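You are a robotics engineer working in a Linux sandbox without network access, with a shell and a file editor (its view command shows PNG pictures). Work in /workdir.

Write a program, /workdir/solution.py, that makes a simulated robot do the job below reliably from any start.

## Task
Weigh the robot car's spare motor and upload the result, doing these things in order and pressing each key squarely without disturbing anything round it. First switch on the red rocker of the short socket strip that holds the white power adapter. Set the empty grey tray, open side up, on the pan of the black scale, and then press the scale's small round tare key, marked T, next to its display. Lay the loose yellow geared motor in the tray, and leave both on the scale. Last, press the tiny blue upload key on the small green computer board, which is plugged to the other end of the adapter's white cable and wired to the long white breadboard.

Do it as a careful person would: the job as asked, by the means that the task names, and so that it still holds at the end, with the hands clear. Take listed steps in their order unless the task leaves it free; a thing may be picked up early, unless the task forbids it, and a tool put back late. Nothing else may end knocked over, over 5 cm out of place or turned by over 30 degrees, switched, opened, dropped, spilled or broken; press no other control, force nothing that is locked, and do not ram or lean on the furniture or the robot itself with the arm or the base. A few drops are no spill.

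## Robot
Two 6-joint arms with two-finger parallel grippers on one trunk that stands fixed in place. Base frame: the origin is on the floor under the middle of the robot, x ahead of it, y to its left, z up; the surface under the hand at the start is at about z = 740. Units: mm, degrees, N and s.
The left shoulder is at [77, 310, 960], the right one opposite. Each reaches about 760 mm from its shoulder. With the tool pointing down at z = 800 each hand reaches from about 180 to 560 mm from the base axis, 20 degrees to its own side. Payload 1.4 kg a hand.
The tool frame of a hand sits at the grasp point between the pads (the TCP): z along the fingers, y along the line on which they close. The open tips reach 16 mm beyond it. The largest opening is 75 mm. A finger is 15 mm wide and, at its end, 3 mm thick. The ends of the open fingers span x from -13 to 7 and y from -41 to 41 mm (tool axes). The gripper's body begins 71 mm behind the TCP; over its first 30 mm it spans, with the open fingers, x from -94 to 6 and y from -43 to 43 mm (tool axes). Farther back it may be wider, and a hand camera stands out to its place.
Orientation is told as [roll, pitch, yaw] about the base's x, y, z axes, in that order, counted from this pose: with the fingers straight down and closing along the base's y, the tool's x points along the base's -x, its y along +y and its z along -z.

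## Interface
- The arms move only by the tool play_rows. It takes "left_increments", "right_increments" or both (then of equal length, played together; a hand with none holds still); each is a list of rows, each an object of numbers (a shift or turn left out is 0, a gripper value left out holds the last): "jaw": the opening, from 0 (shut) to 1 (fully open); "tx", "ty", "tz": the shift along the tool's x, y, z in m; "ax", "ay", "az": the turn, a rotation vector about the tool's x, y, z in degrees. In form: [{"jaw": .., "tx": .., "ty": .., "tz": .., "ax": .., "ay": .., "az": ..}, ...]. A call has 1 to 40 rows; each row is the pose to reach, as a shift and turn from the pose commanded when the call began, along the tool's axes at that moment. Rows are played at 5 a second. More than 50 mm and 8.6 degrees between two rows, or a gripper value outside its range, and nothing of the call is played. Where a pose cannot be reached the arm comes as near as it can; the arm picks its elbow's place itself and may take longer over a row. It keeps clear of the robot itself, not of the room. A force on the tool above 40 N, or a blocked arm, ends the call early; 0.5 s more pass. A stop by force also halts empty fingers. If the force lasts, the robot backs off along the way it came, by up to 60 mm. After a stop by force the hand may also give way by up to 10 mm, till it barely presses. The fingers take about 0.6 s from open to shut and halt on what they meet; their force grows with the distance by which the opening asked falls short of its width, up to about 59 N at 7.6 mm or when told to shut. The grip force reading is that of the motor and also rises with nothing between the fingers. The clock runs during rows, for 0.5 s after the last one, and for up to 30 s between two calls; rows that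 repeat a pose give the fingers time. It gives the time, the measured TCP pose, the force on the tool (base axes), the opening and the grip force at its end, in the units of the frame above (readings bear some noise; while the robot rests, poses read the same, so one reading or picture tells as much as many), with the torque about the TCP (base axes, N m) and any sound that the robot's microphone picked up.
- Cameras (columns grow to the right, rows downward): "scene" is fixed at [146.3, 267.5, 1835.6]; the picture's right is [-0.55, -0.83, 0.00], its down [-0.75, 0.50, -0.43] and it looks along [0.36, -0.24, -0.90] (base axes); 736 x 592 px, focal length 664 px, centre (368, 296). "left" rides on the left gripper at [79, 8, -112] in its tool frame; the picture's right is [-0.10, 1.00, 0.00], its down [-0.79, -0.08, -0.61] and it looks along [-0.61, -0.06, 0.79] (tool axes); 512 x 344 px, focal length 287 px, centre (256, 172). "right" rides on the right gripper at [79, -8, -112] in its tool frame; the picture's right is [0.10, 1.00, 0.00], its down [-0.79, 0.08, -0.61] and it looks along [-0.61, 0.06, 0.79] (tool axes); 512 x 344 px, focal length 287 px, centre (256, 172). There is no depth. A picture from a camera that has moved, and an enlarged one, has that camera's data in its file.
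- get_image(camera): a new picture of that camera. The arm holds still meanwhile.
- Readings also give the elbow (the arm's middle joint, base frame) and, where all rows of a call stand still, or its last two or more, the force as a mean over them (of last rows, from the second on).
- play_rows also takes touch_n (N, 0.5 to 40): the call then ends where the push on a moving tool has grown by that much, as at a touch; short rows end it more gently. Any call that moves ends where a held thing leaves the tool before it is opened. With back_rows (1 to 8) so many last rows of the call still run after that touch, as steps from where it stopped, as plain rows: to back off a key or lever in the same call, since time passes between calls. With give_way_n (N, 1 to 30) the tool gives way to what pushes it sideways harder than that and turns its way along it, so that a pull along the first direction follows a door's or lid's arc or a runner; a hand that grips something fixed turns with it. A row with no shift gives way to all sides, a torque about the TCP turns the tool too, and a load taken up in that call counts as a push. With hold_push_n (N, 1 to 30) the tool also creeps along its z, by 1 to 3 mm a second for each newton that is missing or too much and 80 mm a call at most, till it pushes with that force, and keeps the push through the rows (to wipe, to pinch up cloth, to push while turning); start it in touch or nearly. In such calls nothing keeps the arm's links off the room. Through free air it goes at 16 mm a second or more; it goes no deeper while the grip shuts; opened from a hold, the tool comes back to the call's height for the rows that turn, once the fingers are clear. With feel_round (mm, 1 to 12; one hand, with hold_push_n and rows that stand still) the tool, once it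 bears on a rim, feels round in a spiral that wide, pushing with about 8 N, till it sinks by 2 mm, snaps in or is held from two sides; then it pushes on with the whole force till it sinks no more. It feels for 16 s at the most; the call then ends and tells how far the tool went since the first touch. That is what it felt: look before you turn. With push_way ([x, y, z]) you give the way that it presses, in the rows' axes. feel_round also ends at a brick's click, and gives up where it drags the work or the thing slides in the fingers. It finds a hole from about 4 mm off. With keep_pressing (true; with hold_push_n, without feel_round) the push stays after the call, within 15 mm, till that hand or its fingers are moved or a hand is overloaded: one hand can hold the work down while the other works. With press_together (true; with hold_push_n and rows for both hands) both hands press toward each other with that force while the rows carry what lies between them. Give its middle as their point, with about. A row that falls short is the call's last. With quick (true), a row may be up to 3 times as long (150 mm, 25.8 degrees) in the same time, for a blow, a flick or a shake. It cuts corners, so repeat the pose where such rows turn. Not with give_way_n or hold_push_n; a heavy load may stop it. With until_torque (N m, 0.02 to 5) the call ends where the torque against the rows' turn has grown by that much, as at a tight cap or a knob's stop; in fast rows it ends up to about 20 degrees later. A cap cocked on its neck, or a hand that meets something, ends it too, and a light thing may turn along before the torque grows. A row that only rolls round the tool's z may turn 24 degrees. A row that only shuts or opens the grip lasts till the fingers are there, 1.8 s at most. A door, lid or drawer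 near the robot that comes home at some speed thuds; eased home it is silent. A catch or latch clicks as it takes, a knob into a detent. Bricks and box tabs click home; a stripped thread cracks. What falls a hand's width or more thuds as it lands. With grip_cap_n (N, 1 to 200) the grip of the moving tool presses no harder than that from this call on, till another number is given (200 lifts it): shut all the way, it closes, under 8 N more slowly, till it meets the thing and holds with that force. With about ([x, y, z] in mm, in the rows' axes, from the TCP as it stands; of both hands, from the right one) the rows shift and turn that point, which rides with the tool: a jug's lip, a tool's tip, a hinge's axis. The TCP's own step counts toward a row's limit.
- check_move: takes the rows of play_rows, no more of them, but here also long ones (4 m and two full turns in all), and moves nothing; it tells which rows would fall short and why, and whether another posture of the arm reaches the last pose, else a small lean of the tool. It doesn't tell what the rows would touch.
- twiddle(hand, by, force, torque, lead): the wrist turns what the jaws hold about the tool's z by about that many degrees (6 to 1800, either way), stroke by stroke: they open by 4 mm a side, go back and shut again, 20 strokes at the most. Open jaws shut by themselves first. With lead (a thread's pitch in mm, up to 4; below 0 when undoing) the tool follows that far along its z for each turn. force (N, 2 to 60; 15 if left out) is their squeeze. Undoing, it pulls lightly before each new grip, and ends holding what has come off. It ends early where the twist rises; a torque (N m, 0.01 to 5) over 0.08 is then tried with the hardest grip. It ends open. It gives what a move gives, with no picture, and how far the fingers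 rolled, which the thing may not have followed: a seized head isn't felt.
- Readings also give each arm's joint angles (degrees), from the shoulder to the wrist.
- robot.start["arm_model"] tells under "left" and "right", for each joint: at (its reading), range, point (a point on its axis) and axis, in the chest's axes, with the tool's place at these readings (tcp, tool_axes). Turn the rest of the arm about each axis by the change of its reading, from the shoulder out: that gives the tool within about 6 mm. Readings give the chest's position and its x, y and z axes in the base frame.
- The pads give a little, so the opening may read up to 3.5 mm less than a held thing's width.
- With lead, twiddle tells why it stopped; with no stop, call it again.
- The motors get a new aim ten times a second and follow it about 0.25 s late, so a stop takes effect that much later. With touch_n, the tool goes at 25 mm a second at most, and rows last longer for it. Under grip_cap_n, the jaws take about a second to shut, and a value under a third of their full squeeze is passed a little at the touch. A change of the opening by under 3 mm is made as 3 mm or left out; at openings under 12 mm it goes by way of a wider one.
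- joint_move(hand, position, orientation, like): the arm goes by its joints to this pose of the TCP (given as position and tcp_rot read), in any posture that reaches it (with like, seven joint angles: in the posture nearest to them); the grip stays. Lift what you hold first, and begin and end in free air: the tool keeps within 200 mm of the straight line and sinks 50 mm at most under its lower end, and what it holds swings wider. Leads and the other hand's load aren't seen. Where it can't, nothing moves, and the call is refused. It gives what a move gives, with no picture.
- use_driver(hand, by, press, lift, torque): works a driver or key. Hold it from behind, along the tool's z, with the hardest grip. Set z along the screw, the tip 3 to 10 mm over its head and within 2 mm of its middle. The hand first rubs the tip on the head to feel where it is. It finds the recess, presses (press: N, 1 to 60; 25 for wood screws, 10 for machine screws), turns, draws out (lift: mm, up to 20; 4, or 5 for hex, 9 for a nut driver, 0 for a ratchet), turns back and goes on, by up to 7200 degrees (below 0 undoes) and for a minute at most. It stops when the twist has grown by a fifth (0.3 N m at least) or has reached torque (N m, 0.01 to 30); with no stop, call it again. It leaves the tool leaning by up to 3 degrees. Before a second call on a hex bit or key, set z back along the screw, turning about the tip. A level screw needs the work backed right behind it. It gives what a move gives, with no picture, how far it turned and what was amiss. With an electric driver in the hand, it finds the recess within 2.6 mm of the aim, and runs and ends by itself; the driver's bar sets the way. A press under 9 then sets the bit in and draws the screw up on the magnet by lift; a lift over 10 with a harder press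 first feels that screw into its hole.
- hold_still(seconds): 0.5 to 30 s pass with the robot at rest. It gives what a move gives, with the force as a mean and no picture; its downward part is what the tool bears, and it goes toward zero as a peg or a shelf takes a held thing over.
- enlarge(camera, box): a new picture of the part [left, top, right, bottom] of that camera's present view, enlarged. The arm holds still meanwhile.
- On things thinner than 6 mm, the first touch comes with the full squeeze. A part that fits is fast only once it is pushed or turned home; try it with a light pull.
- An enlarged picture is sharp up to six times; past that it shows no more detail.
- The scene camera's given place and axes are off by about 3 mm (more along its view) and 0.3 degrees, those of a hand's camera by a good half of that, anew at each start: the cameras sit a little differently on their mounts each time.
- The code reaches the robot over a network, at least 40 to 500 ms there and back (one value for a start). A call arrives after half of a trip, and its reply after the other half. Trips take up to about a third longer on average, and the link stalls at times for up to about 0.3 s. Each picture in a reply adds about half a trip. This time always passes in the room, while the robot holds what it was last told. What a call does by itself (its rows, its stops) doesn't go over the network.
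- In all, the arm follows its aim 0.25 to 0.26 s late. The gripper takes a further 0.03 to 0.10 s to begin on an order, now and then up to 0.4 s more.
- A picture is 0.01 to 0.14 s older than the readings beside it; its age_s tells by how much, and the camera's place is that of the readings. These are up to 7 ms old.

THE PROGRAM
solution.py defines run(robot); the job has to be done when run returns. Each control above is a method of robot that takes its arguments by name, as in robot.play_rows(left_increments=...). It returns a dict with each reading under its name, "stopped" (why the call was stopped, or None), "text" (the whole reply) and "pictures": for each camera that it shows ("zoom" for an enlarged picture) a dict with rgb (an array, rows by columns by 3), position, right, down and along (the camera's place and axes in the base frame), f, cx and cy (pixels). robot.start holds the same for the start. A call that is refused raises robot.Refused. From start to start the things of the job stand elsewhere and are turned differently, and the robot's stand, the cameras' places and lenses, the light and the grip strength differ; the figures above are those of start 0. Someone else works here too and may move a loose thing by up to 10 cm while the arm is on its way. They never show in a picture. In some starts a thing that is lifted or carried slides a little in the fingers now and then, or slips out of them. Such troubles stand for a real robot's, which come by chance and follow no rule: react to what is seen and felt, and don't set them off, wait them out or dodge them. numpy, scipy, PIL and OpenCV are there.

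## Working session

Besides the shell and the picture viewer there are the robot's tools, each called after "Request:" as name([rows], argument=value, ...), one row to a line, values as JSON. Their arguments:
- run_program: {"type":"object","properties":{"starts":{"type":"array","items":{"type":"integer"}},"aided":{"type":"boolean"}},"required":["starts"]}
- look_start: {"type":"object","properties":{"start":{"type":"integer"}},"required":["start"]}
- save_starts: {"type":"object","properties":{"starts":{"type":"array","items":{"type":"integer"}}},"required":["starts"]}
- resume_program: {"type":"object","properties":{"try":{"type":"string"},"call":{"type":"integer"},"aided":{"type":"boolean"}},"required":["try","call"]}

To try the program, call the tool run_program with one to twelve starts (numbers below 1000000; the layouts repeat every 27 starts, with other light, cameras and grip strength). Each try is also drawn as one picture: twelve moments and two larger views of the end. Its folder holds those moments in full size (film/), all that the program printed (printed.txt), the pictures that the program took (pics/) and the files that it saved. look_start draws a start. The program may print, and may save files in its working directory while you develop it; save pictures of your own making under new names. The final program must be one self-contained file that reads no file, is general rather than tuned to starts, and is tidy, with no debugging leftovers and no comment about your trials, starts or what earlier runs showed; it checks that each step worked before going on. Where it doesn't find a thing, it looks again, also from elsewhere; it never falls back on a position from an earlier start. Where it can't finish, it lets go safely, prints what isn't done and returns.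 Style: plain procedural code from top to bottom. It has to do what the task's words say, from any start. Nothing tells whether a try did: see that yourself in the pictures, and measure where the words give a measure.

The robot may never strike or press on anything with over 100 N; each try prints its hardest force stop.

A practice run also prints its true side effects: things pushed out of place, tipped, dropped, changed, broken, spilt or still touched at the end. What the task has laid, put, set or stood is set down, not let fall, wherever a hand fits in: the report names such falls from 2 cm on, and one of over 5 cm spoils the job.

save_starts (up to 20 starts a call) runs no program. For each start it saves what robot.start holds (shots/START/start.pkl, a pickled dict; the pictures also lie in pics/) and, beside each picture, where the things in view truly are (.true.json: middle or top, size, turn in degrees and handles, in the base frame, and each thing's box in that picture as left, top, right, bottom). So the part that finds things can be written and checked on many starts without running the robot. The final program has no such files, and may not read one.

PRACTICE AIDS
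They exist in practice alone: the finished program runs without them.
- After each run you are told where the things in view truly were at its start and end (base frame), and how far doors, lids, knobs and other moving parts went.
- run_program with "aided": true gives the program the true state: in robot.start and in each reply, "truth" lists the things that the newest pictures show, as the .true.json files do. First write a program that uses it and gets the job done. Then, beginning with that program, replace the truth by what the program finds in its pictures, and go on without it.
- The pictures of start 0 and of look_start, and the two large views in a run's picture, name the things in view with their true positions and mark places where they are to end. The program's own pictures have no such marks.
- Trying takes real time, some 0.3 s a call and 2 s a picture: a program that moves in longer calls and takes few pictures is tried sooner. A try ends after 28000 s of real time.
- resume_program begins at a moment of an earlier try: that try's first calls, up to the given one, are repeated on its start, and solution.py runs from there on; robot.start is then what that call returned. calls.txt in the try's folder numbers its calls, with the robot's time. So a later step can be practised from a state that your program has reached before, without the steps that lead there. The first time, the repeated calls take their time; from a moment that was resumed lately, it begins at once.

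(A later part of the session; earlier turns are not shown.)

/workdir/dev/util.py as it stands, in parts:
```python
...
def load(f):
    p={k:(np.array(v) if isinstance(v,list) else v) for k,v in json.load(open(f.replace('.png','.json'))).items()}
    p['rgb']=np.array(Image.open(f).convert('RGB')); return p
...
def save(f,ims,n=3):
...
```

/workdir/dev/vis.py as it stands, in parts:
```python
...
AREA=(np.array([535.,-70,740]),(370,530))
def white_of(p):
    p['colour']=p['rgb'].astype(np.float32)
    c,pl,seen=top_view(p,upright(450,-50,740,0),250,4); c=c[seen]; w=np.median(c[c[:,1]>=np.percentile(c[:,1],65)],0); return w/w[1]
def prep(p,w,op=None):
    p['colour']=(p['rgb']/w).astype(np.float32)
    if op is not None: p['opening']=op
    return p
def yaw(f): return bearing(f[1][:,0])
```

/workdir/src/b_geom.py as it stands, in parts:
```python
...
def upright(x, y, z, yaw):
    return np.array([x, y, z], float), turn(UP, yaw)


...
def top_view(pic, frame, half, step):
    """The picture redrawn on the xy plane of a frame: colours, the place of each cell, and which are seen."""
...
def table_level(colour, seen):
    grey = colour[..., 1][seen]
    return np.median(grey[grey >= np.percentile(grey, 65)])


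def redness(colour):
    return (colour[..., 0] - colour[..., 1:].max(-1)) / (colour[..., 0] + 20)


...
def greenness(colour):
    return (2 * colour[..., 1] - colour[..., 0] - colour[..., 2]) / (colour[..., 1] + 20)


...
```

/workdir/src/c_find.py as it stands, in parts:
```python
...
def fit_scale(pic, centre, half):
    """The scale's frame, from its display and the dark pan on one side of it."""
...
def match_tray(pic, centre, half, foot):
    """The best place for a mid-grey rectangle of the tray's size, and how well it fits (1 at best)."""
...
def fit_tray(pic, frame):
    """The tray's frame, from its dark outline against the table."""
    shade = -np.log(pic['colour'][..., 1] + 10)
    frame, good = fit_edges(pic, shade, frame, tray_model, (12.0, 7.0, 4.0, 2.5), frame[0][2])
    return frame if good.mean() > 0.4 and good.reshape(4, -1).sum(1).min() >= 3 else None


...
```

```bash
cd /workdir; cat src/c_find.py; cat dev/lib0.py dev/e2.py
```

```text
# ---------------------------------------------------------------- finding the things in a picture

def rocker_candidates(pic, centre, half):
    """Small red patches on a light housing."""
    colour, places, seen = top_view(pic, upright(*centre[:2], BEZEL_Z + 4, 0), half, max(half) / 350)
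    light = 0.55 * table_level(colour, seen)
    found = []
    for frame, length, width, _ in blobs(ndimage.binary_closing(redness(colour) > 0.25) & seen, places, 120, 600):
        round_it = colour_at(pic, frame, outline(BEZEL + 16, 0, 10)[0])
        share = np.mean((round_it[:, 1] > light) & (redness(round_it) < 0.1))
        if 14 < length < 31 and 8 < width < 26 and share > 0.6:
            found.append((share, frame))
    return [frame for _, frame in sorted(found, key=lambda item: -item[0])]


def fit_rocker(pic, near):
    """The bezel's frame and whether the I end is down, from a close picture."""
    colour, places, seen = top_view(pic, upright(*near[:2], BEZEL_Z, 0), 35, 0.2)
    red = redness(colour) > 0.3
    body = ndimage.binary_opening(seen & (red | (colour[..., 1] < 0.45 * table_level(colour, seen))), iterations=4)
    for frame, _, _, cells in blobs(ndimage.binary_fill_holes(body), places, 300, 1000):
        if red[cells].mean() < 0.2:
            continue
        frame, good = fit_edges(pic, -pic['colour'].max(-1), frame, lambda eye: outline(BEZEL, 0.5, 30),
                                (3.0, 2.0, 1.0, 0.6), BEZEL_Z)
        sides = np.sort(good.reshape(4, -1).mean(1))
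        if sides[0] < 0.06 or sides[2] < 0.6:
            continue
        face = (from_frame(frame, 4.8 * UP), frame[1])
        colour, places, seen = top_view(pic, face, (8.8, 4.6), 0.1)
        spots = into_frame(face, places)
        marks = [spots[seen & (redness(colour) < 0.2) & (colour[..., 1] > 1.5 * np.median(colour[..., 1]))
                       & (spots[..., 0] * end > 1)] for end in (1, -1)]
        if min(len(mark) for mark in marks) < 150:
            continue
        bar, ring = sorted(marks, key=lambda mark: mark[:, 1].std())
        eye = into_frame(face, pic['position'])
        bar_is_down = (bar[:, 1].mean() - ring[:, 1].mean()) * eye[1] > 0
        return (frame[0], frame[1] @ turn(UP, 0 if bar[0, 0] > 0 else 180)), bar_is_down
    return None, None


def display_glow(colour):
    """High on the scale's pale green display, low on its black glass even where that shines."""
    return colour[..., 1] + 5 * (2 * colour[..., 1] - colour[..., 0] - colour[..., 2])


def fit_scale(pic, centre, half):
    """The scale's frame, from its display and the dark pan on one side of it."""
    colour, places, seen = top_view(pic, upright(*centre[:2], SCALE_Z, 0), half, max(half) / 350)
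    level = table_level(colour, seen)
    pale = seen & (greenness(colour) > 0.075) & (colour[..., 1] > 0.55 * level)
    pale = ndimage.binary_fill_holes(ndimage.binary_closing(pale, iterations=2))
    for frame, length, width, cells in blobs(ndimage.binary_opening(pale, iterations=2), places, 800, 2200):
        if not (48 < length < 76 and 18 < width < 36):
            continue
        beside = np.c_[np.linspace(-60, 60, 25), np.full(25, 34.0), np.zeros(25)]
        ahead, behind = (colour_at(pic, frame, beside * [1, side, 1])[:, 1] for side in (1, -1))
        if np.percentile(ahead, 30) > np.percentile(behind, 30):
            frame = (frame[0], frame[1] @ turn(UP, 180))
        size = 2 * int(3 * pic['f'] / np.linalg.norm(frame[0] - pic['position'])) + 1
        glow = cv2.morphologyEx(display_glow(pic['colour']), cv2.MORPH_CLOSE, np.ones((size, size), np.uint8))
        last = 1.0 if 'opening' in pic else 2.5
        frame, good = fit_edges(pic, glow, frame, lambda eye: outline(DISPLAY, 2, 20), (5.0, 2.5, last), SCALE_Z)
        if good.mean() > 0.6:
            return frame
    return None


def match_tray(pic, centre, half, foot):
    """The best place for a mid-grey rectangle of the tray's size, and how well it fits (1 at best)."""
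    step = 2.5
    colour, places, seen = top_view(pic, upright(*centre[:2], foot + 14, 0), half, step)
    grey = colour[..., 1] / table_level(colour, seen)
    like = (seen & (grey > 0.3) & (grey < 0.76) & (np.abs(redness(colour) + 0.06) < 0.08)).astype(np.float32)
    spots = np.stack(np.meshgrid(*[np.arange(-44, 45) * step] * 2, [0.0], indexing='ij'), -1)[:, :, 0]
    best = (0.0, None)
    for yaw in np.arange(0, 180, 3.0):
        beyond = (np.abs(spots @ turn(UP, yaw))[..., :2] - TRAY[:2] / 2).max(-1)
        shares = []
        for part in (beyond < -3, (beyond > 3) & (beyond < 14)):
            kernel = part.astype(np.float32) / part.sum()
            hits, known = (cv2.filter2D(image, -1, kernel, borderType=cv2.BORDER_CONSTANT)
                           for image in (like, seen.astype(np.float32)))
            shares.append(hits / np.maximum(known, 0.55))
        score = shares[0] * shares[0] - shares[1]
        cell = np.unravel_index(score.argmax(), score.shape)
        if score[cell] > best[0]:
            best = (score[cell], upright(*places[cell][:2], foot, yaw))
    return best


def tray_model(eye):
    points, outward = outline(TRAY, 9, 30)
    return silhouette(points, outward, TRAY[2], eye), outward


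def fit_tray(pic, frame):
    """The tray's frame, from its dark outline against the table."""
    shade = -np.log(pic['colour'][..., 1] + 10)
    frame, good = fit_edges(pic, shade, frame, tray_model, (12.0, 7.0, 4.0, 2.5), frame[0][2])
    return frame if good.mean() > 0.4 and good.reshape(4, -1).sum(1).min() >= 3 else None


def motor_candidates(pic, centre, half):
    """Yellow patches of the gearbox's size with the dark can at one end, the freest first."""
    colour, places, seen = top_view(pic, upright(*centre[:2], TABLE_Z + 14, 0), half, max(half) / 350)
    level = table_level(colour, seen)
    yellow = ndimage.binary_opening(seen & (yellowness(colour) > 0.4), iterations=2)
    found = []
    for frame, length, width, _ in blobs(yellow, places, 550, 2000):
        if not (36 < length < 72 and 14 < width < 38 and length > 1.35 * width):
            continue
        tail = np.array([[length / 2 + x, y, 0] for x in range(2, 14) for y in (-5, 0, 5)])
        ahead, behind = (colour_at(pic, frame, tail * [side, 1, 1])[:, 1] for side in (1, -1))
        if ahead.std() + np.abs(ahead - level).mean() > behind.std() + np.abs(behind - level).mean():
            frame = (frame[0], frame[1] @ turn(UP, 180))
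        frame = (from_frame(frame, [-8, 0, -14]), frame[1])
        round_it = colour_at(pic, frame, outline((92, 56), 0, 15)[0] + 5 * UP)
        found.append((np.mean(np.abs(np.diff(round_it[:, 1])) < 0.08 * level), frame))
    return [frame for calm, frame in sorted(found, key=lambda item: -item[0]) if calm > 0.65]


def motor_model(eye):
    points, outward = outline(GEARBOX, 4, 20)
    points = silhouette(points + [GEARBOX_X, 0, 0], outward, GEARBOX[2], eye)
    points[:20] = np.c_[np.full(20, NECK_X), np.linspace(-3, 3, 20), np.full(20, GEARBOX[2] - 0.3)]
    return points, outward


def fit_motor(pic, frame):
    """The motor's frame, from the outline of its yellow part."""
    frame, good = fit_edges(pic, yellowness(pic['colour']), frame, motor_model, (8.0, 4.0, 2.0, 1.5), frame[0][2])
    return frame if good.mean() > 0.55 else None


def board_candidates(pic, centre, half):
    """Places that are rich in the green of a circuit board, the richest first."""
    step = 2.0
    colour, places, seen = top_view(pic, upright(*centre[:2], BOARD_Z + 4, 0), half, step)
    green = ndimage.gaussian_filter((seen & (greenness(colour) > 0.08)).astype(float), 18 / step)
    peaks = (green == ndimage.maximum_filter(green, int(60 / step))) & (green > 0.05)
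    return list(places[peaks][np.argsort(-green[peaks])])


def fit_board(pic, near):
    """The board's frame, from its gold mounting rings and the blue key beside one of them."""
    step = 0.2
    colour, places, seen = top_view(pic, upright(*near[:2], BOARD_Z, 0), 80, step)
    radius = np.hypot(*np.mgrid[-20:21, -20:21]) * step
    band, rest = (radius > 1.5) & (radius < 2.5), (radius < 0.9) | ((radius > 3.2) & (radius < 4))
    gold = np.clip(yellowness(colour) / 0.35, 0, 1) * (redness(colour) > -0.03) * seen
    score = cv2.filter2D(gold, -1, band / band.sum() - rest / rest.sum())
    cells = np.argwhere((score == ndimage.maximum_filter(score, 21)) & (score > 0.3))
    rings = np.array([places[tuple(cell)] for cell in cells]).reshape(-1, 3)
    blue = ndimage.binary_opening(seen & (blueness(colour) > 0.35), radius < 1.6)
    best = (0.0, None)
    for key_frame, _, _, _ in blobs(blue, places, 12, 110):
        key = project(pic, key_frame[0])
        for first in rings[np.linalg.norm(rings - key_frame[0], axis=1) < 24]:
            for other, model in ((ring, model) for ring in rings for model in RINGS[1:3]):
                stretch = np.linalg.norm(other - first) / np.linalg.norm(model)
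                frame = (first, turn(UP, bearing(other - first) - bearing(model)))
                middle = UPLOAD_KEY - 3.8 * UP
                off = np.linalg.norm(np.cross(from_frame(frame, middle) - pic['position'], pixel_ray(pic, key)))
                if not 0.8 < stretch < 1.25 or off > 4:
                    continue
                gaps = np.linalg.norm(from_frame(frame, RINGS * stretch)[:, None] - rings, axis=2)
                matched = gaps.min(1) < 9
                points = np.vstack([RINGS[matched], middle])
                pixels = np.vstack([project(pic, rings[gaps.argmin(1)[matched]]), key])
                slack = (12.0, 3.0, BOARD_Z) if 'opening' in pic else (0.1, 0.1, BOARD_Z)
                weights = np.repeat(np.r_[np.ones(matched.sum()), 0.3], 2)[:, None]
                frame, misfit = fit_frame(pic, frame, np.repeat(points, 2, 0), np.repeat(pixels, 2, 0),
                                          np.tile(np.eye(2), (len(points), 1)) * weights, 0.4, slack)
                close = np.linalg.norm(misfit.reshape(-1, 2), axis=1) < 0.6
                merit = close.sum() - np.abs(misfit).mean()
                if close[-1] and close.sum() >= (4 if 'opening' in pic else 3) and merit > best[0]:
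                    best = (merit, frame)
    return best[1]


import numpy as np, json, time, pickle, cv2
from scipy.spatial.transform import Rotation as Rot
np.set_printoptions(precision=2,suppress=True,linewidth=200)
DOWN=np.diag([-1.,1,-1]); UP=np.array([0,0,1.])
J=[0,1,3,4,5,6]
def turn(axis,deg):
    a=np.asarray(axis,float); return Rot.from_rotvec(a/np.linalg.norm(a)*np.radians(deg)).as_matrix()
def to_rpy(R): return [float(v) for v in Rot.from_matrix(R@DOWN).as_euler('xyz',degrees=True)]
def rpy(r): return Rot.from_euler('xyz',r,degrees=True).as_matrix()@DOWN
def proj(p,X):
    d=np.asarray(X,float)-p['position']; z=d@p['along']
    return np.stack([p['cx']+p['f']*(d@p['right'])/z, p['cy']+p['f']*(d@p['down'])/z],-1)
S={'cmd':{}}
def fk(hand,q):
    m=S['model'][hand]; R=np.eye(3); t=S['chest'].copy(); P=[];A=[]
    for i,a in zip(J,q):
        ax=np.array(m['axis'][i]); p=np.array(m['point'][i])
        P.append(R@p+t); A.append(R@ax)
        Q=turn(ax,a-m['at'][i]); t=R@(p-Q@p)+t; R=R@Q
    return R@np.array(m['tcp'])+t, R@np.array(m['tool_axes']).T, np.array(P), np.array(A)
def ik(hand,p,R,q):
    q=np.array(q,float); lo,hi=np.array(S['model'][hand]['range'])[J].T
    for _ in range(60):
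        a,B,P,A=fk(hand,q)
        e=np.r_[p-a,200*Rot.from_matrix(R@B.T).as_rotvec()]
        if np.linalg.norm(e)<.01: return q
        M=np.c_[np.cross(A,a-P),200*A].T
        d=np.degrees(np.linalg.solve(M.T@M+np.eye(6)*4,M.T@e))
        q=np.clip(q+d*min(1,15/np.abs(d).max()),lo,hi); q[2]=max(q[2],16)
    return None
def pose(hand): r=S['r']; return np.array(r[hand+'_position']),rpy(r[hand+'_tcp_rot'])
def joints(hand): return np.array(S['r'][hand+'_joint angles'])[J]
def init(robot):
    S['robot']=robot; S['r']=robot.start; S['model']=robot.start['arm_model']; S['chest']=np.array([0,0,960.])
def jump(hand,p,R):
    S['r']=S['robot'].joint_move(hand=hand,position=[float(v) for v in p],orientation=to_rpy(R)); S['cmd'][hand]=(np.array(p,float),R)
def move(hand,p,R=None,jaw=None,step=30,rest=0,**kw):
    p0,R0=S['cmd'][hand]; R=R0 if R is None else R; p=np.array(p,float)
    w=Rot.from_matrix(R0.T@R).as_rotvec(); d=R0.T@(p-p0)
    n=int(max(1,np.ceil(np.linalg.norm(d)/step),np.ceil(np.degrees(np.linalg.norm(w))/7)))
    rows=[]
    for k in list(range(1,n+1))+[n]*rest:
        row=dict(zip(('tx','ty','tz','ax','ay','az'),map(float,np.r_[d/1000,np.degrees(w)]*k/n)))
        if jaw is not None: row['jaw']=jaw
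        rows.append(row)
    S['r']=S['robot'].play_rows(**{hand+'_increments':rows},**kw); S['cmd'][hand]=(p,R)
    return S['r']
def lean(head,tilt,yaw):
    return turn([-np.sin(np.radians(head)),np.cos(np.radians(head)),0],-tilt)@turn(UP,yaw)@DOWN
def zoom(cam,uv,half):
    W,H=(736,592) if cam=='scene' else (512,344); hx=half*W/H
    u=np.clip(uv[0],hx,W-hx); v=np.clip(uv[1],half,H-half)
    r=S['robot'].enlarge(camera=cam,box=[int(round(u-hx)),int(round(v-half)),int(round(u+hx)),int(round(v+half))]); S['z']=r
    return r['pictures']['zoom']
def image(cam):
    r=S['robot'].get_image(camera=cam); S['z']=r; return r['pictures'][cam]
def truth(r=None): return {t['name']:t for t in (r or S['robot'].start)['truth']}
def extra(r): return [l for l in r['text'].split('\n') if not l.startswith(('left','right','chest','time'))]
def press_pose(h,X):
    j1=np.array([60,300 if h=='left' else -300]); d=X[:2]-j1; head=np.degrees(np.arctan2(d[1],d[0]))
    for tilt in range(0,60,2):
        R=lean(head,tilt,head+90); q=ik(h,X-R[:,2]*16,R,[head*(1 if h=='right' else -1),50,60,40,90,-85*(1 if h=='right' else -1)])
        if q is not None and q[2]>40: return R
def run(robot):
    init(robot); T=truth(); sc=robot.start['pictures']['scene']; D=[]
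    def keep(tag,h,p): D.append(dict(tag=tag,hand=h,pic=p,pose=pose(h) if h else None,q=joints(h) if h else None,open=S['r'][h+'_opening'] if h else None)); return p
    tare=np.array(T['kitchen scale tare button']['centre'])+[0,0,2]; key=tare+[107,-163,-4]; sw=np.array(T['short socket rail switch']['centre'])+[6,0,3]
    tray=np.array(T['grey recycling tray']['centre']); mot=np.array(T['geared motor']['centre'])
    jump('right',[270,-450,1015],DOWN); move('right',[270,-450,1015],jaw=0)
    keep('scene',None,image('scene'))
    k=sc['f']/1150
    keep('s_key',None,zoom('scene',proj(sc,key+[0,25,0]),70*k)); keep('s_sw',None,zoom('scene',proj(sc,sw),70*k)); keep('s_scale',None,zoom('scene',proj(sc,tare+[-40,0,0]),70*k))
    for h,name,X,half in (('left','sw',sw,45),('right','tare',tare,70),('right','key',key,60)):
        R=press_pose(h,X)
        jump(h,X+[-40,0,170],R)
        for hh in (70,30):
            move(h,X+[0,0,hh]-R[:,2]*16,R,jaw=0)
            p=keep(name,h,image(h))
            keep(name+'_z',h,zoom(h,proj(p,X+{'sw':[-6,0,0],'tare':[-35,0,0],'key':[-15,20,-8]}[name]),half))
        keep('tip',h,zoom(h,(256,140),29))
        move(h,X+[-40,0,170],R)
        if h=='left': jump(h,[270,450,1015],DOWN)
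    h='right'
    for name,X,yaw,hs,jaw in (('tray',tray,T['grey recycling tray']['yaw'],(170,110),.5),('motor',mot,T['geared motor']['yaw']+90,(130,60),.6)):
        head=np.degrees(np.arctan2(X[1]+300,X[0]-60)); yaw=(yaw-head+90)%180-90+head
        R=turn(UP,yaw)@DOWN; off=R[:,0]*(45 if name=='tray' else 0)
        if (X+off+R[:,0]*79)[0]<215: hs=(170,)
        jump(h,X+off+[0,0,200],R)
        for hh in hs:
            move(h,X+off+[0,0,hh],R,jaw=jaw); p=keep(name,h,image(h))
            if name=='motor': keep('motor_z',h,zoom(h,proj(p,X),55))
        move(h,X+off+[0,0,200],R)
    pickle.dump(dict(D=D,T=T),open('data.pkl','wb'))
```

```bash
cd /workdir; cat dev/util.py dev/mont.py dev/vis.py dev/t8.py; cat dev/kin.py | head -60
```

```text
import numpy as np, json, cv2
from PIL import Image
def load(f):
    p={k:(np.array(v) if isinstance(v,list) else v) for k,v in json.load(open(f.replace('.png','.json'))).items()}
    p['rgb']=np.array(Image.open(f).convert('RGB')); return p
def proj(p,X):
    d=np.asarray(X,float)-p['position']; z=d@p['along']
    return np.stack([p['cx']+p['f']*(d@p['right'])/z, p['cy']+p['f']*(d@p['down'])/z],-1)
def onplane(p,uv,z):
    uv=np.asarray(uv,float)
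    d=p['along']+((uv[...,:1]-p['cx'])*p['right']+(uv[...,1:]-p['cy'])*p['down'])/p['f']
    return p['position']+d*((z-p['position'][2])/d[...,2:])
def ortho(p,c,half,res,yaw=0,grid=0):
    n=int(2*half/res); a=(np.arange(n)-n/2+.5)*res
    U,V=np.meshgrid(a,-a); cs,sn=np.cos(np.radians(yaw)),np.sin(np.radians(yaw))
    X=np.stack([c[0]+cs*U-sn*V,c[1]+sn*U+cs*V,np.full_like(U,c[2])],-1)
    uv=(proj(p,X)-.5).astype(np.float32)
    im=cv2.remap(p['rgb'],uv[...,0],uv[...,1],cv2.INTER_CUBIC)
    if grid:
        for k in np.arange(-(half//grid)*grid,half+.01,grid):
            for l in np.arange(-(half//grid)*grid,half+.01,grid):
                cv2.circle(im,(int(n/2+k/res),int(n/2+l/res)),2 if k or l else 3,(255,0,255),-1)
    return im
def save(f,ims,n=3):
    h=max(i.shape[0] for i in ims); w=max(i.shape[1] for i in ims)
    W=np.zeros((h*((len(ims)+n-1)//n),w*n,3),np.uint8)
    for i,im in enumerate(ims):
        if im.ndim==2: im=np.dstack([im]*3)
        W[(i//n)*h:(i//n)*h+im.shape[0],(i%n)*w:(i%n)*w+im.shape[1]]=im
    I=Image.fromarray(W)
    if I.width>2000: I=I.resize((2000,I.height*2000//I.width),Image.LANCZOS)
    I.save(f)
import sys
from PIL import Image, ImageDraw
out=sys.argv[1]; n=int(sys.argv[2]); fs=sys.argv[3:]
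ims=[Image.open(f).convert('RGB') for f in fs]
w=max(i.width for i in ims); h=max(i.height for i in ims)
W=Image.new('RGB',(w*n,h*((len(ims)+n-1)//n)))
for i,im in enumerate(ims):
    ImageDraw.Draw(im).text((3,3),fs[i].split('/')[-1] if len(fs[i].split('/'))<3 else fs[i].split('/')[-3]+'/'+fs[i].split('/')[-1],fill=(255,0,255)); W.paste(im,((i%n)*w,(i//n)*h))
if W.width>2000: W=W.resize((2000,W.height*2000//W.width),Image.LANCZOS)
W.save(out)
import pickle,glob,json,sys
for f in ('a_head','b_geom','c_find'): exec(open(f'/workdir/src/{f}.py').read())
np.set_printoptions(precision=1,suppress=True,linewidth=220)
AREA=(np.array([535.,-70,740]),(370,530))
def white_of(p):
    p['colour']=p['rgb'].astype(np.float32)
    c,pl,seen=top_view(p,upright(450,-50,740,0),250,4); c=c[seen]; w=np.median(c[c[:,1]>=np.percentile(c[:,1],65)],0); return w/w[1]
def prep(p,w,op=None):
    p['colour']=(p['rgb']/w).astype(np.float32)
    if op is not None: p['opening']=op
    return p
def yaw(f): return bearing(f[1][:,0])
from vis import *
import time
for n in map(int,sys.argv[1:]):
    p=pickle.load(open(f'../shots/{n}/start.pkl','rb'))['pictures']['scene']; prep(p,white_of(p)); t0=time.time()
    T={t['name']:t for c in ('scene','right','left') for t in json.load(open(f'../shots/{n}/pics/000_{c}.true.json'))['things']}
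    tare=np.array(T['kitchen scale tare button']['centre'])
    r=rocker_candidates(p,*AREA); s=fit_scale(p,*AREA); sc,tr=match_tray(p,*AREA,740); m=motor_candidates(p,*AREA); b=board_candidates(p,*AREA)
    tf=fit_tray(p,tr)
    e=lambda f,k:(f[0]-T[k]['centre'])[:2]
    print(n,'rock',len(r),r and e(r[0],'short socket rail switch'),'scale',s and ((from_frame(s,TARE_KEY)-tare)[:2],round(yaw(s),1)),'tray %.2f'%sc,e(tr,'grey recycling tray'),round(wrap(yaw(tr)-T['grey recycling tray']['yaw'],180)),tf and (e(tf,'grey recycling tray'),round(wrap(yaw(tf)-T['grey recycling tray']['yaw'],180))),
      'mot',len(m),m and (e(m[0],'geared motor'),round(wrap(yaw(m[0])-T['geared motor']['yaw']-90))),'board',[int(np.linalg.norm((x-tare-[106,-137,0])[:2])) for x in b],'%.1f'%(time.time()-t0))
import numpy as np, pickle
from scipy.spatial.transform import Rotation as Rot
from scipy.optimize import least_squares
R0=np.diag([-1.,1,-1])
def rot(axis,deg):
    a=np.asarray(axis,float); return Rot.from_rotvec(a/np.linalg.norm(a)*np.radians(deg)).as_matrix()
def rpy(r): return Rot.from_euler('xyz',r,degrees=True).as_matrix()@R0
def fk(m,q,chest=np.array([0,0,960.]),pts=False):
    R=np.eye(3); t=np.zeros(3); P=[];A=[]
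    for i in range(7):
        a=np.array(m['axis'][i]); p=np.array(m['point'][i])
        P.append(R@p+t+chest); A.append(R@a)
        if not a.any(): continue
        Q=rot(a,q[i]-m['at'][i])
        t=R@(p-Q@p)+t; R=R@Q
    out=R@np.array(m['tcp'])+t+chest, R@np.array(m['tool_axes']).T
    return out+(P,A) if pts else out
def ik(m,p,R,q0=None):
    q0=np.array(m['at'] if q0 is None else q0,float); idx=[0,1,3,4,5,6]
    lo=np.array(m['range'])[idx,0]; hi=np.array(m['range'])[idx,1]
    def res(x):
        q=np.zeros(7); q[idx]=x; a,B=fk(m,q)
        return np.r_[a-p,np.degrees(Rot.from_matrix(B@R.T).as_rotvec())*3]
    s=least_squares(res,np.clip(q0[idx],lo+.1,hi-.1),bounds=(lo,hi))
    q=np.zeros(7); q[idx]=s.x
    return q,np.linalg.norm(s.fun)
```

View /workdir/start0/pics/000_scene.png

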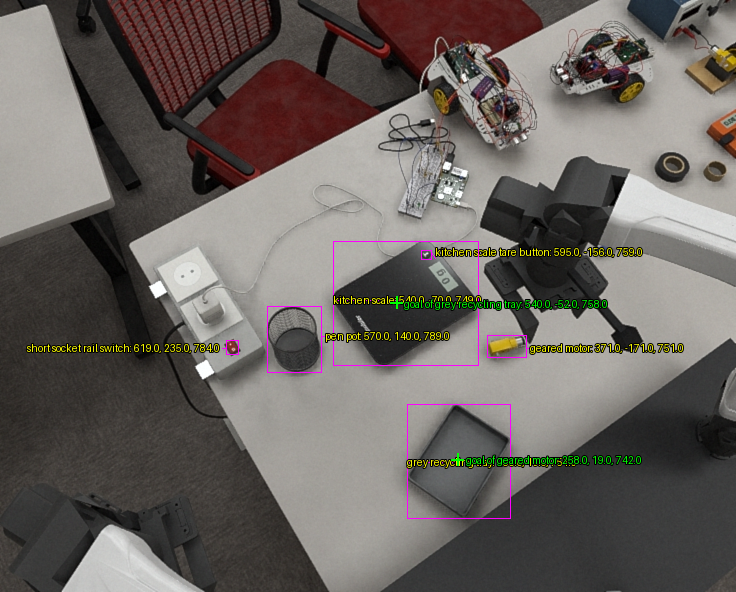

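```bash
cd /workdir/dev; cat > t9.py <<'E'
from vis import *
from util import save
ims=[]
for n in map(int,sys.argv[1:]):
    p=pickle.load(open(f'../shots/{n}/start.pkl','rb'))['pictures']['scene']; prep(p,white_of(p))
    T={t['name']:t for c in ('scene','right','left') for t in json.load(open(f'../shots/{n}/pics/000_{c}.true.json'))['things']}
    t=T['grey recycling tray']
    c,pl,seen=top_view(p,upright(*t['centre'][:2],754,0),140,1.0)
    lv=table_level(c,seen)
    ims.append(np.clip(c/lv*200,0,255).astype(np.uint8)[::-1,::-1])
save('a.png',ims,6)
E
python3 t9.py 0 1 2 3 4 5 6 7 8 9 10 11 12 13 14 15 16 17 23 25 26 30 31 35
```

```text
(no output)
```

View /workdir/dev/a.png

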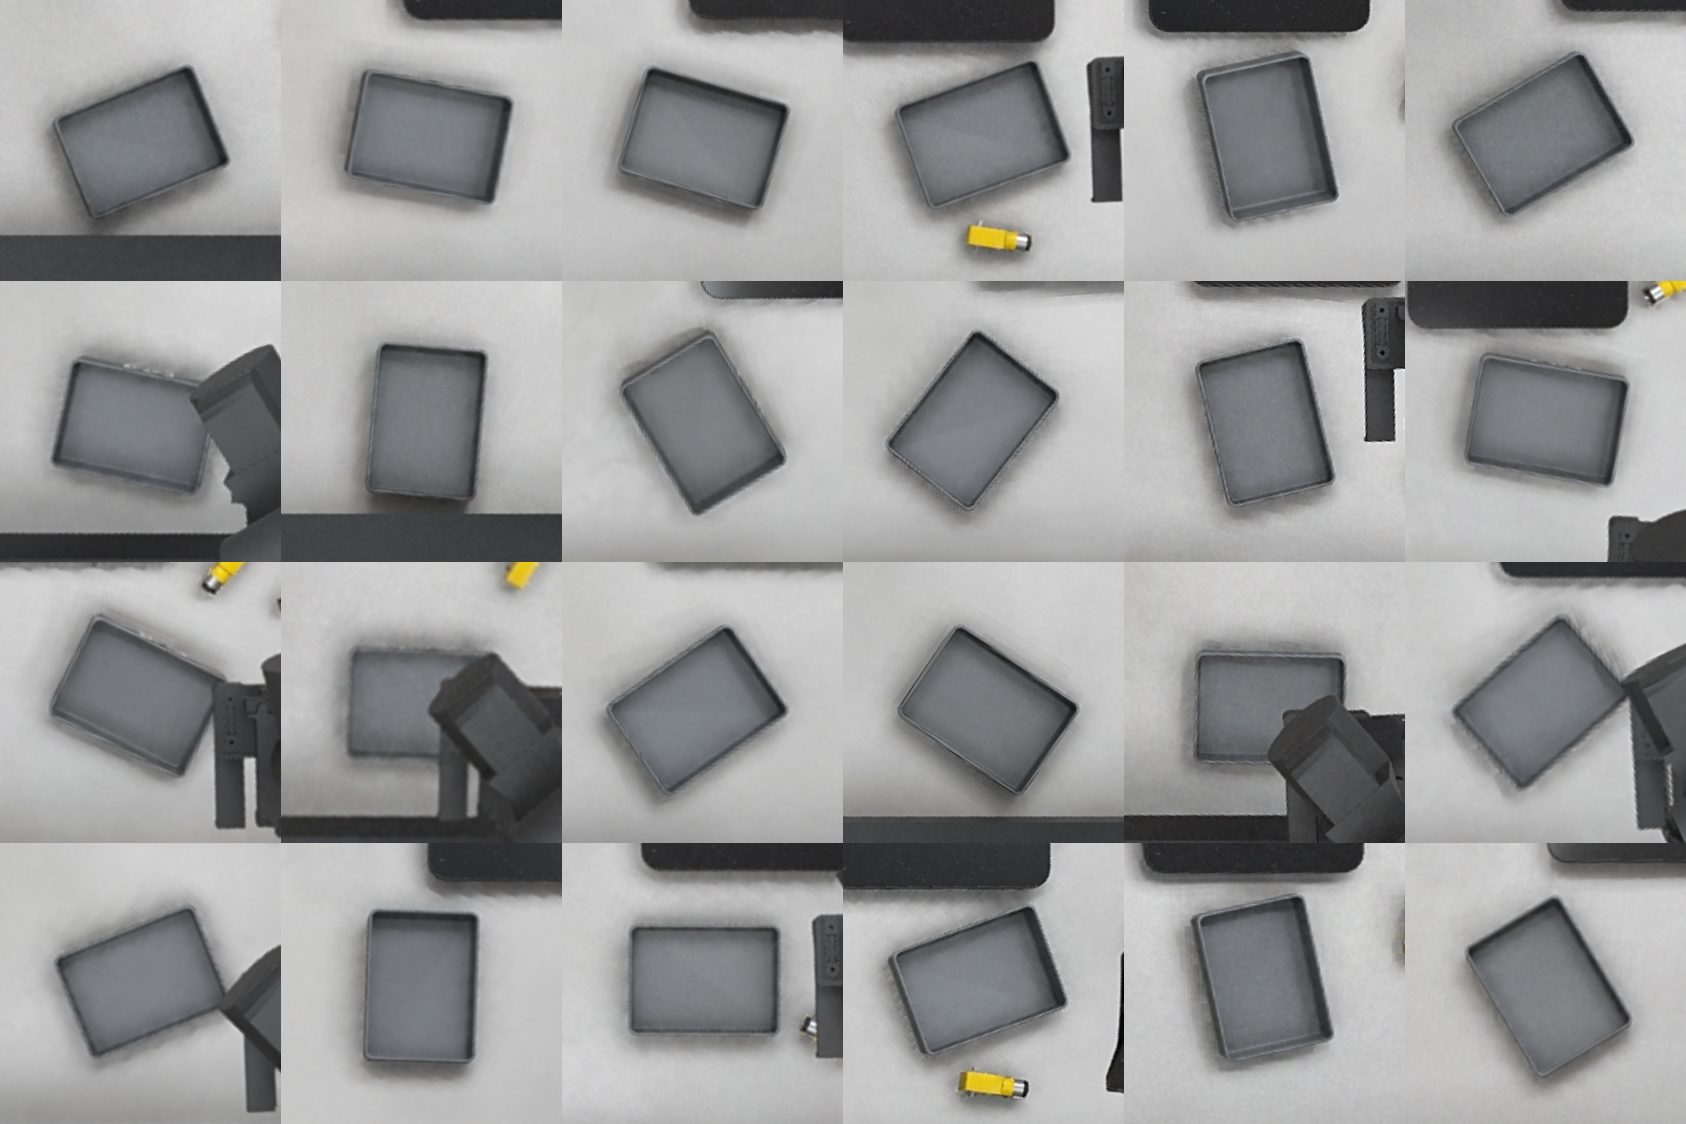

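```bash
cd /workdir/dev; cat > t9.py <<'E'
from vis import *
from util import save
ims=[]
for n in map(int,sys.argv[1:]):
    p=pickle.load(open(f'../shots/{n}/start.pkl','rb'))['pictures']['scene']; prep(p,white_of(p))
    colour,pl,seen=top_view(p,upright(*AREA[0][:2],754,0),AREA[1],2.5)
    lv=table_level(colour,seen)
    grey = colour[..., 1] / lv
    like = (seen & (grey > 0.3) & (grey < 0.76) & (np.abs(redness(colour) + 0.06) < 0.08))
    print(n,lv,match_tray(p,*AREA,740)[1][0])
    ims.append(np.clip(colour/lv*200,0,255).astype(np.uint8)[::-1,::-1]); ims.append((like*255).astype(np.uint8)[::-1,::-1])
save('a.png',ims,4)
E
python3 t9.py 0 1 12 23 25 26
```

```text
0 173.20282 [257.5  35.  740. ]
1 178.22618 [330.  25. 740.]
12 162.49805 [ 170.  -372.5  740. ]
23 176.40425 [287.5  95.  740. ]
25 174.46576 [380.   5. 740.]
26 194.23807 [337.5 -22.5 740. ]
```

View /workdir/dev/a.png

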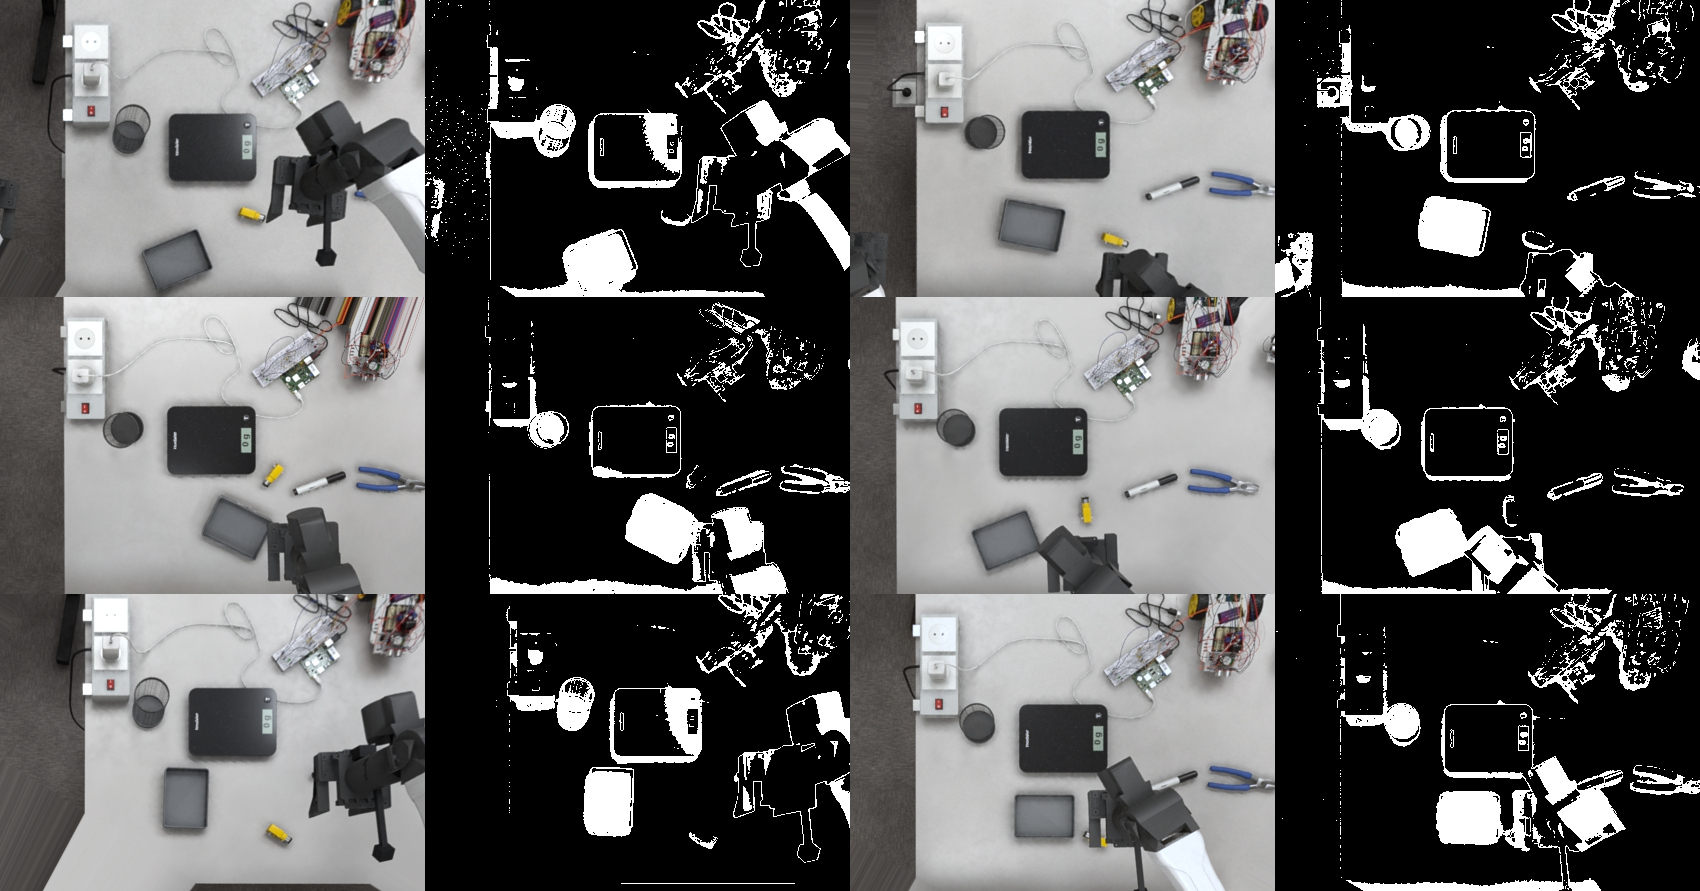

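```bash
cd /workdir/dev; cat > t9.py <<'E'
from vis import *
from util import save
ims=[]
for n in map(int,sys.argv[1:]):
    p=pickle.load(open(f'../shots/{n}/start.pkl','rb'))['pictures']['scene']; prep(p,white_of(p))
    T={t['name']:t for c in ('scene','right','left') for t in json.load(open(f'../shots/{n}/pics/000_{c}.true.json'))['things']}
    tare=np.array(T['kitchen scale tare button']['centre'])
    colour,pl,seen=top_view(p,upright(*(tare-[55,0,0])[:2],758,0),70,.5)
    lv=180
    g=greenness(colour)
    print(n,np.median(g[110:170,125:155]),np.median(colour[110:170,125:155,1]),p['f'])
    ims.append(np.clip(colour/lv*200,0,255).astype(np.uint8)[::-1,::-1]); ims.append(np.clip(g*1000+60,0,255).astype(np.uint8)[::-1,::-1])
save('a.png',ims,6)
E
python3 t9.py 0 1 12 23 25 26
```

```text
0 0.08277572 149.35318 663.6
1 0.13248706 128.9664 813.3
12 0.14271691 143.79065 598.6
23 0.1383766 127.690056 593.9
25 0.067148656 162.5416 750.6
26 0.13831997 140.63652 663.3
```

View /workdir/dev/a.png

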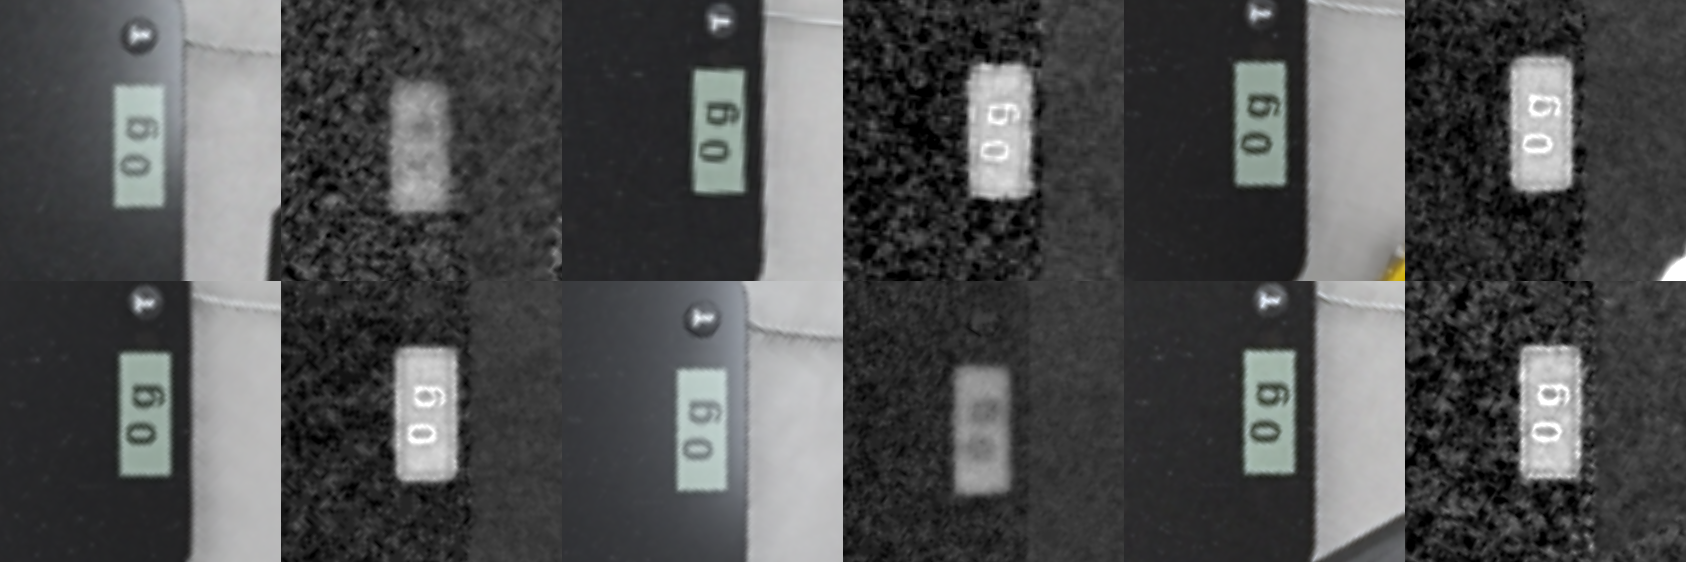

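```bash
cd /workdir/dev; cat > t9.py <<'E'
from vis import *
import vis
fe=vis.fit_edges
def fe2(pic,image,frame,model,reaches,height):
    print(' in',frame[0],yaw(frame))
    for i in range(len(reaches)):
        f,g=fe(pic,image,frame,model,reaches[:i+1],height); print('  ',f[0],yaw(f),g.reshape(4,-1).sum(1))
    return f,g
vis.fit_edges=fe2
for n in map(int,sys.argv[1:]):
    p=pickle.load(open(f'../shots/{n}/start.pkl','rb'))['pictures']['scene']; prep(p,white_of(p))
    T={t['name']:t for c in ('scene','right','left') for t in json.load(open(f'../shots/{n}/pics/000_{c}.true.json'))['things']}
    print(n); fit_scale(p,*AREA); t=T['grey recycling tray']; print(t['centre'],t['yaw'],t['size']); fit_tray(p,upright(*t['centre'][:2],740,t['yaw']))
E
python3 t9.py 0 12 23 26
```

```text
0
 in [ 371.7 -161.6  758. ] 70.34613800048828
   [ 370.9 -156.4  758. ] 70.14299062922677 [18  0 16  0]
   [ 371.8 -156.2  758. ] 67.17632367029319 [17  0 10  7]
   [ 371.4 -155.9  758. ] 68.29930958022098 [16  0 14  0]
 in [ 536.8 -155.6  758. ] 0.0
   [ 536.9 -155.2  758. ] -0.10490390631160598 [20 20 20 20]
   [ 536.9 -155.2  758. ] -0.10065644736155391 [20 20 19 20]
   [ 536.9 -155.2  758. ] -0.09747288783044433 [20 20 19 20]
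[258.0, 19.0, 751.0] 112.0 [150.0, 110.0, 22.0]
 in [258.  19. 740.] 112.0
   [254.5  18.7 740. ] 113.53698432870904 [30 26 30  6]
   [254.4  17.  740. ] 112.22724483555125 [ 0 28 30  0]
   [254.3  16.6 740. ] 112.0543242329577 [ 0 29 30  0]
   [254.4  16.4 740. ] 112.06181728233433 [ 0 30 29  1]
12
 in [ 466.  -224.8  758. ] -44.999927520751974
   [ 470.4 -227.2  758. ] -40.39173819586764 [12  0 14  0]
   [ 471.5 -227.4  758. ] -41.16814579417633 [19  0 17  0]
   [ 471.6 -227.4  758. ] -41.2410254757416 [18  0 15  0]
 in [ 548.1 -153.5  758. ] 1.7899261713027956
   [ 548.3 -154.   758. ] 0.6391173031580062 [20 20 20 20]
   [ 548.9 -154.5  758. ] 0.2922662049970991 [ 0 20 20  0]
   [ 548.9 -154.5  758. ] 0.1919952935502866 [ 0 20 20  0]
[322.0, -134.0, 751.0] 63.0 [150.0, 110.0, 22.0]
 in [ 322. -134.  740.] 63.0
   [ 324.6 -129.   740. ] 63.61390051955461 [24 26 30  5]
   [ 323.7 -128.7  740. ] 63.7791906490718 [23 26 30  9]
   [ 323.6 -129.   740. ] 63.80144743158451 [ 5 29 29  4]
   [ 323.7 -129.2  740. ] 63.78712539007388 [ 4 27 28  0]
23
 in [ 366.8 -129.9  758. ] 6.709837436676025
   [ 361.6 -127.9  758. ] 7.320182401729845 [ 0  5 16  0]
   [ 360.5 -127.9  758. ] 7.055964608086492 [ 0 16 17  0]
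   [ 360.2 -127.9  758. ] 6.791128581716067 [ 0 16 16  0]
 in [ 543.6 -107.9  758. ] -1.4033418597069752e-14
   [ 543.6 -108.4  758. ] 0.012829271693616839 [20 20 20 20]
   [ 543.1 -107.9  758. ] 0.06495621441254221 [20  0  0 20]
   [ 543.1 -107.9  758. ] 0.09998890979558236 [20  0  0 20]
[296.0, 72.0, 751.0] 111.0 [150.0, 110.0, 22.0]
 in [296.  72. 740.] 111.00000000000001
   [295.9  69.1 740. ] 111.94458269180646 [29 30 30  1]
   [294.8  69.6 740. ] 111.68438573669444 [29  7 30  0]
   [294.4  70.  740. ] 111.66313783893777 [28  0 30  0]
   [294.6  69.  740. ] 111.64407849561316 [ 2 27 30  0]
26
 in [ 545.1 -158.6  758. ] -1.4033418597069752e-14
   [ 544.7 -158.5  758. ] -0.001662532778188244 [20 20 20 20]
   [ 544.2 -158.8  758. ] 0.23380404134275956 [20  0 20  5]
   [ 544.2 -158.8  758. ] 0.1742439211394469 [20  0 20  5]
[347.0, -23.0, 751.0] -90.0 [150.0, 110.0, 22.0]
 in [347. -23. 740.] -89.99999999999999
   [351.  -23.7 740. ] -91.36058583516237 [27 30 29 28]
   [350.8 -23.7 740. ] -92.44392018124982 [14 23 13 13]
   [350.8 -23.7 740. ] -92.9523435972491 [ 5 13  9  9]
   [350.9 -23.4 740. ] -92.82504039143689 [ 7 14  8  6]
```

```bash
cd /workdir/dev; cat > t10.py <<'E'
from vis import *
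from util import save
ims=[]
for n in (0,9,11,13,25,28):
    d=pickle.load(open(f'../runs/007_start{n}/data.pkl','rb'))
    for e in d['D']:
        if e['tag']=='tray': ims.append(e['pic']['rgb'])
save('a.png',ims,4)
E
python3 t10.py
```

```text
(no output)
```

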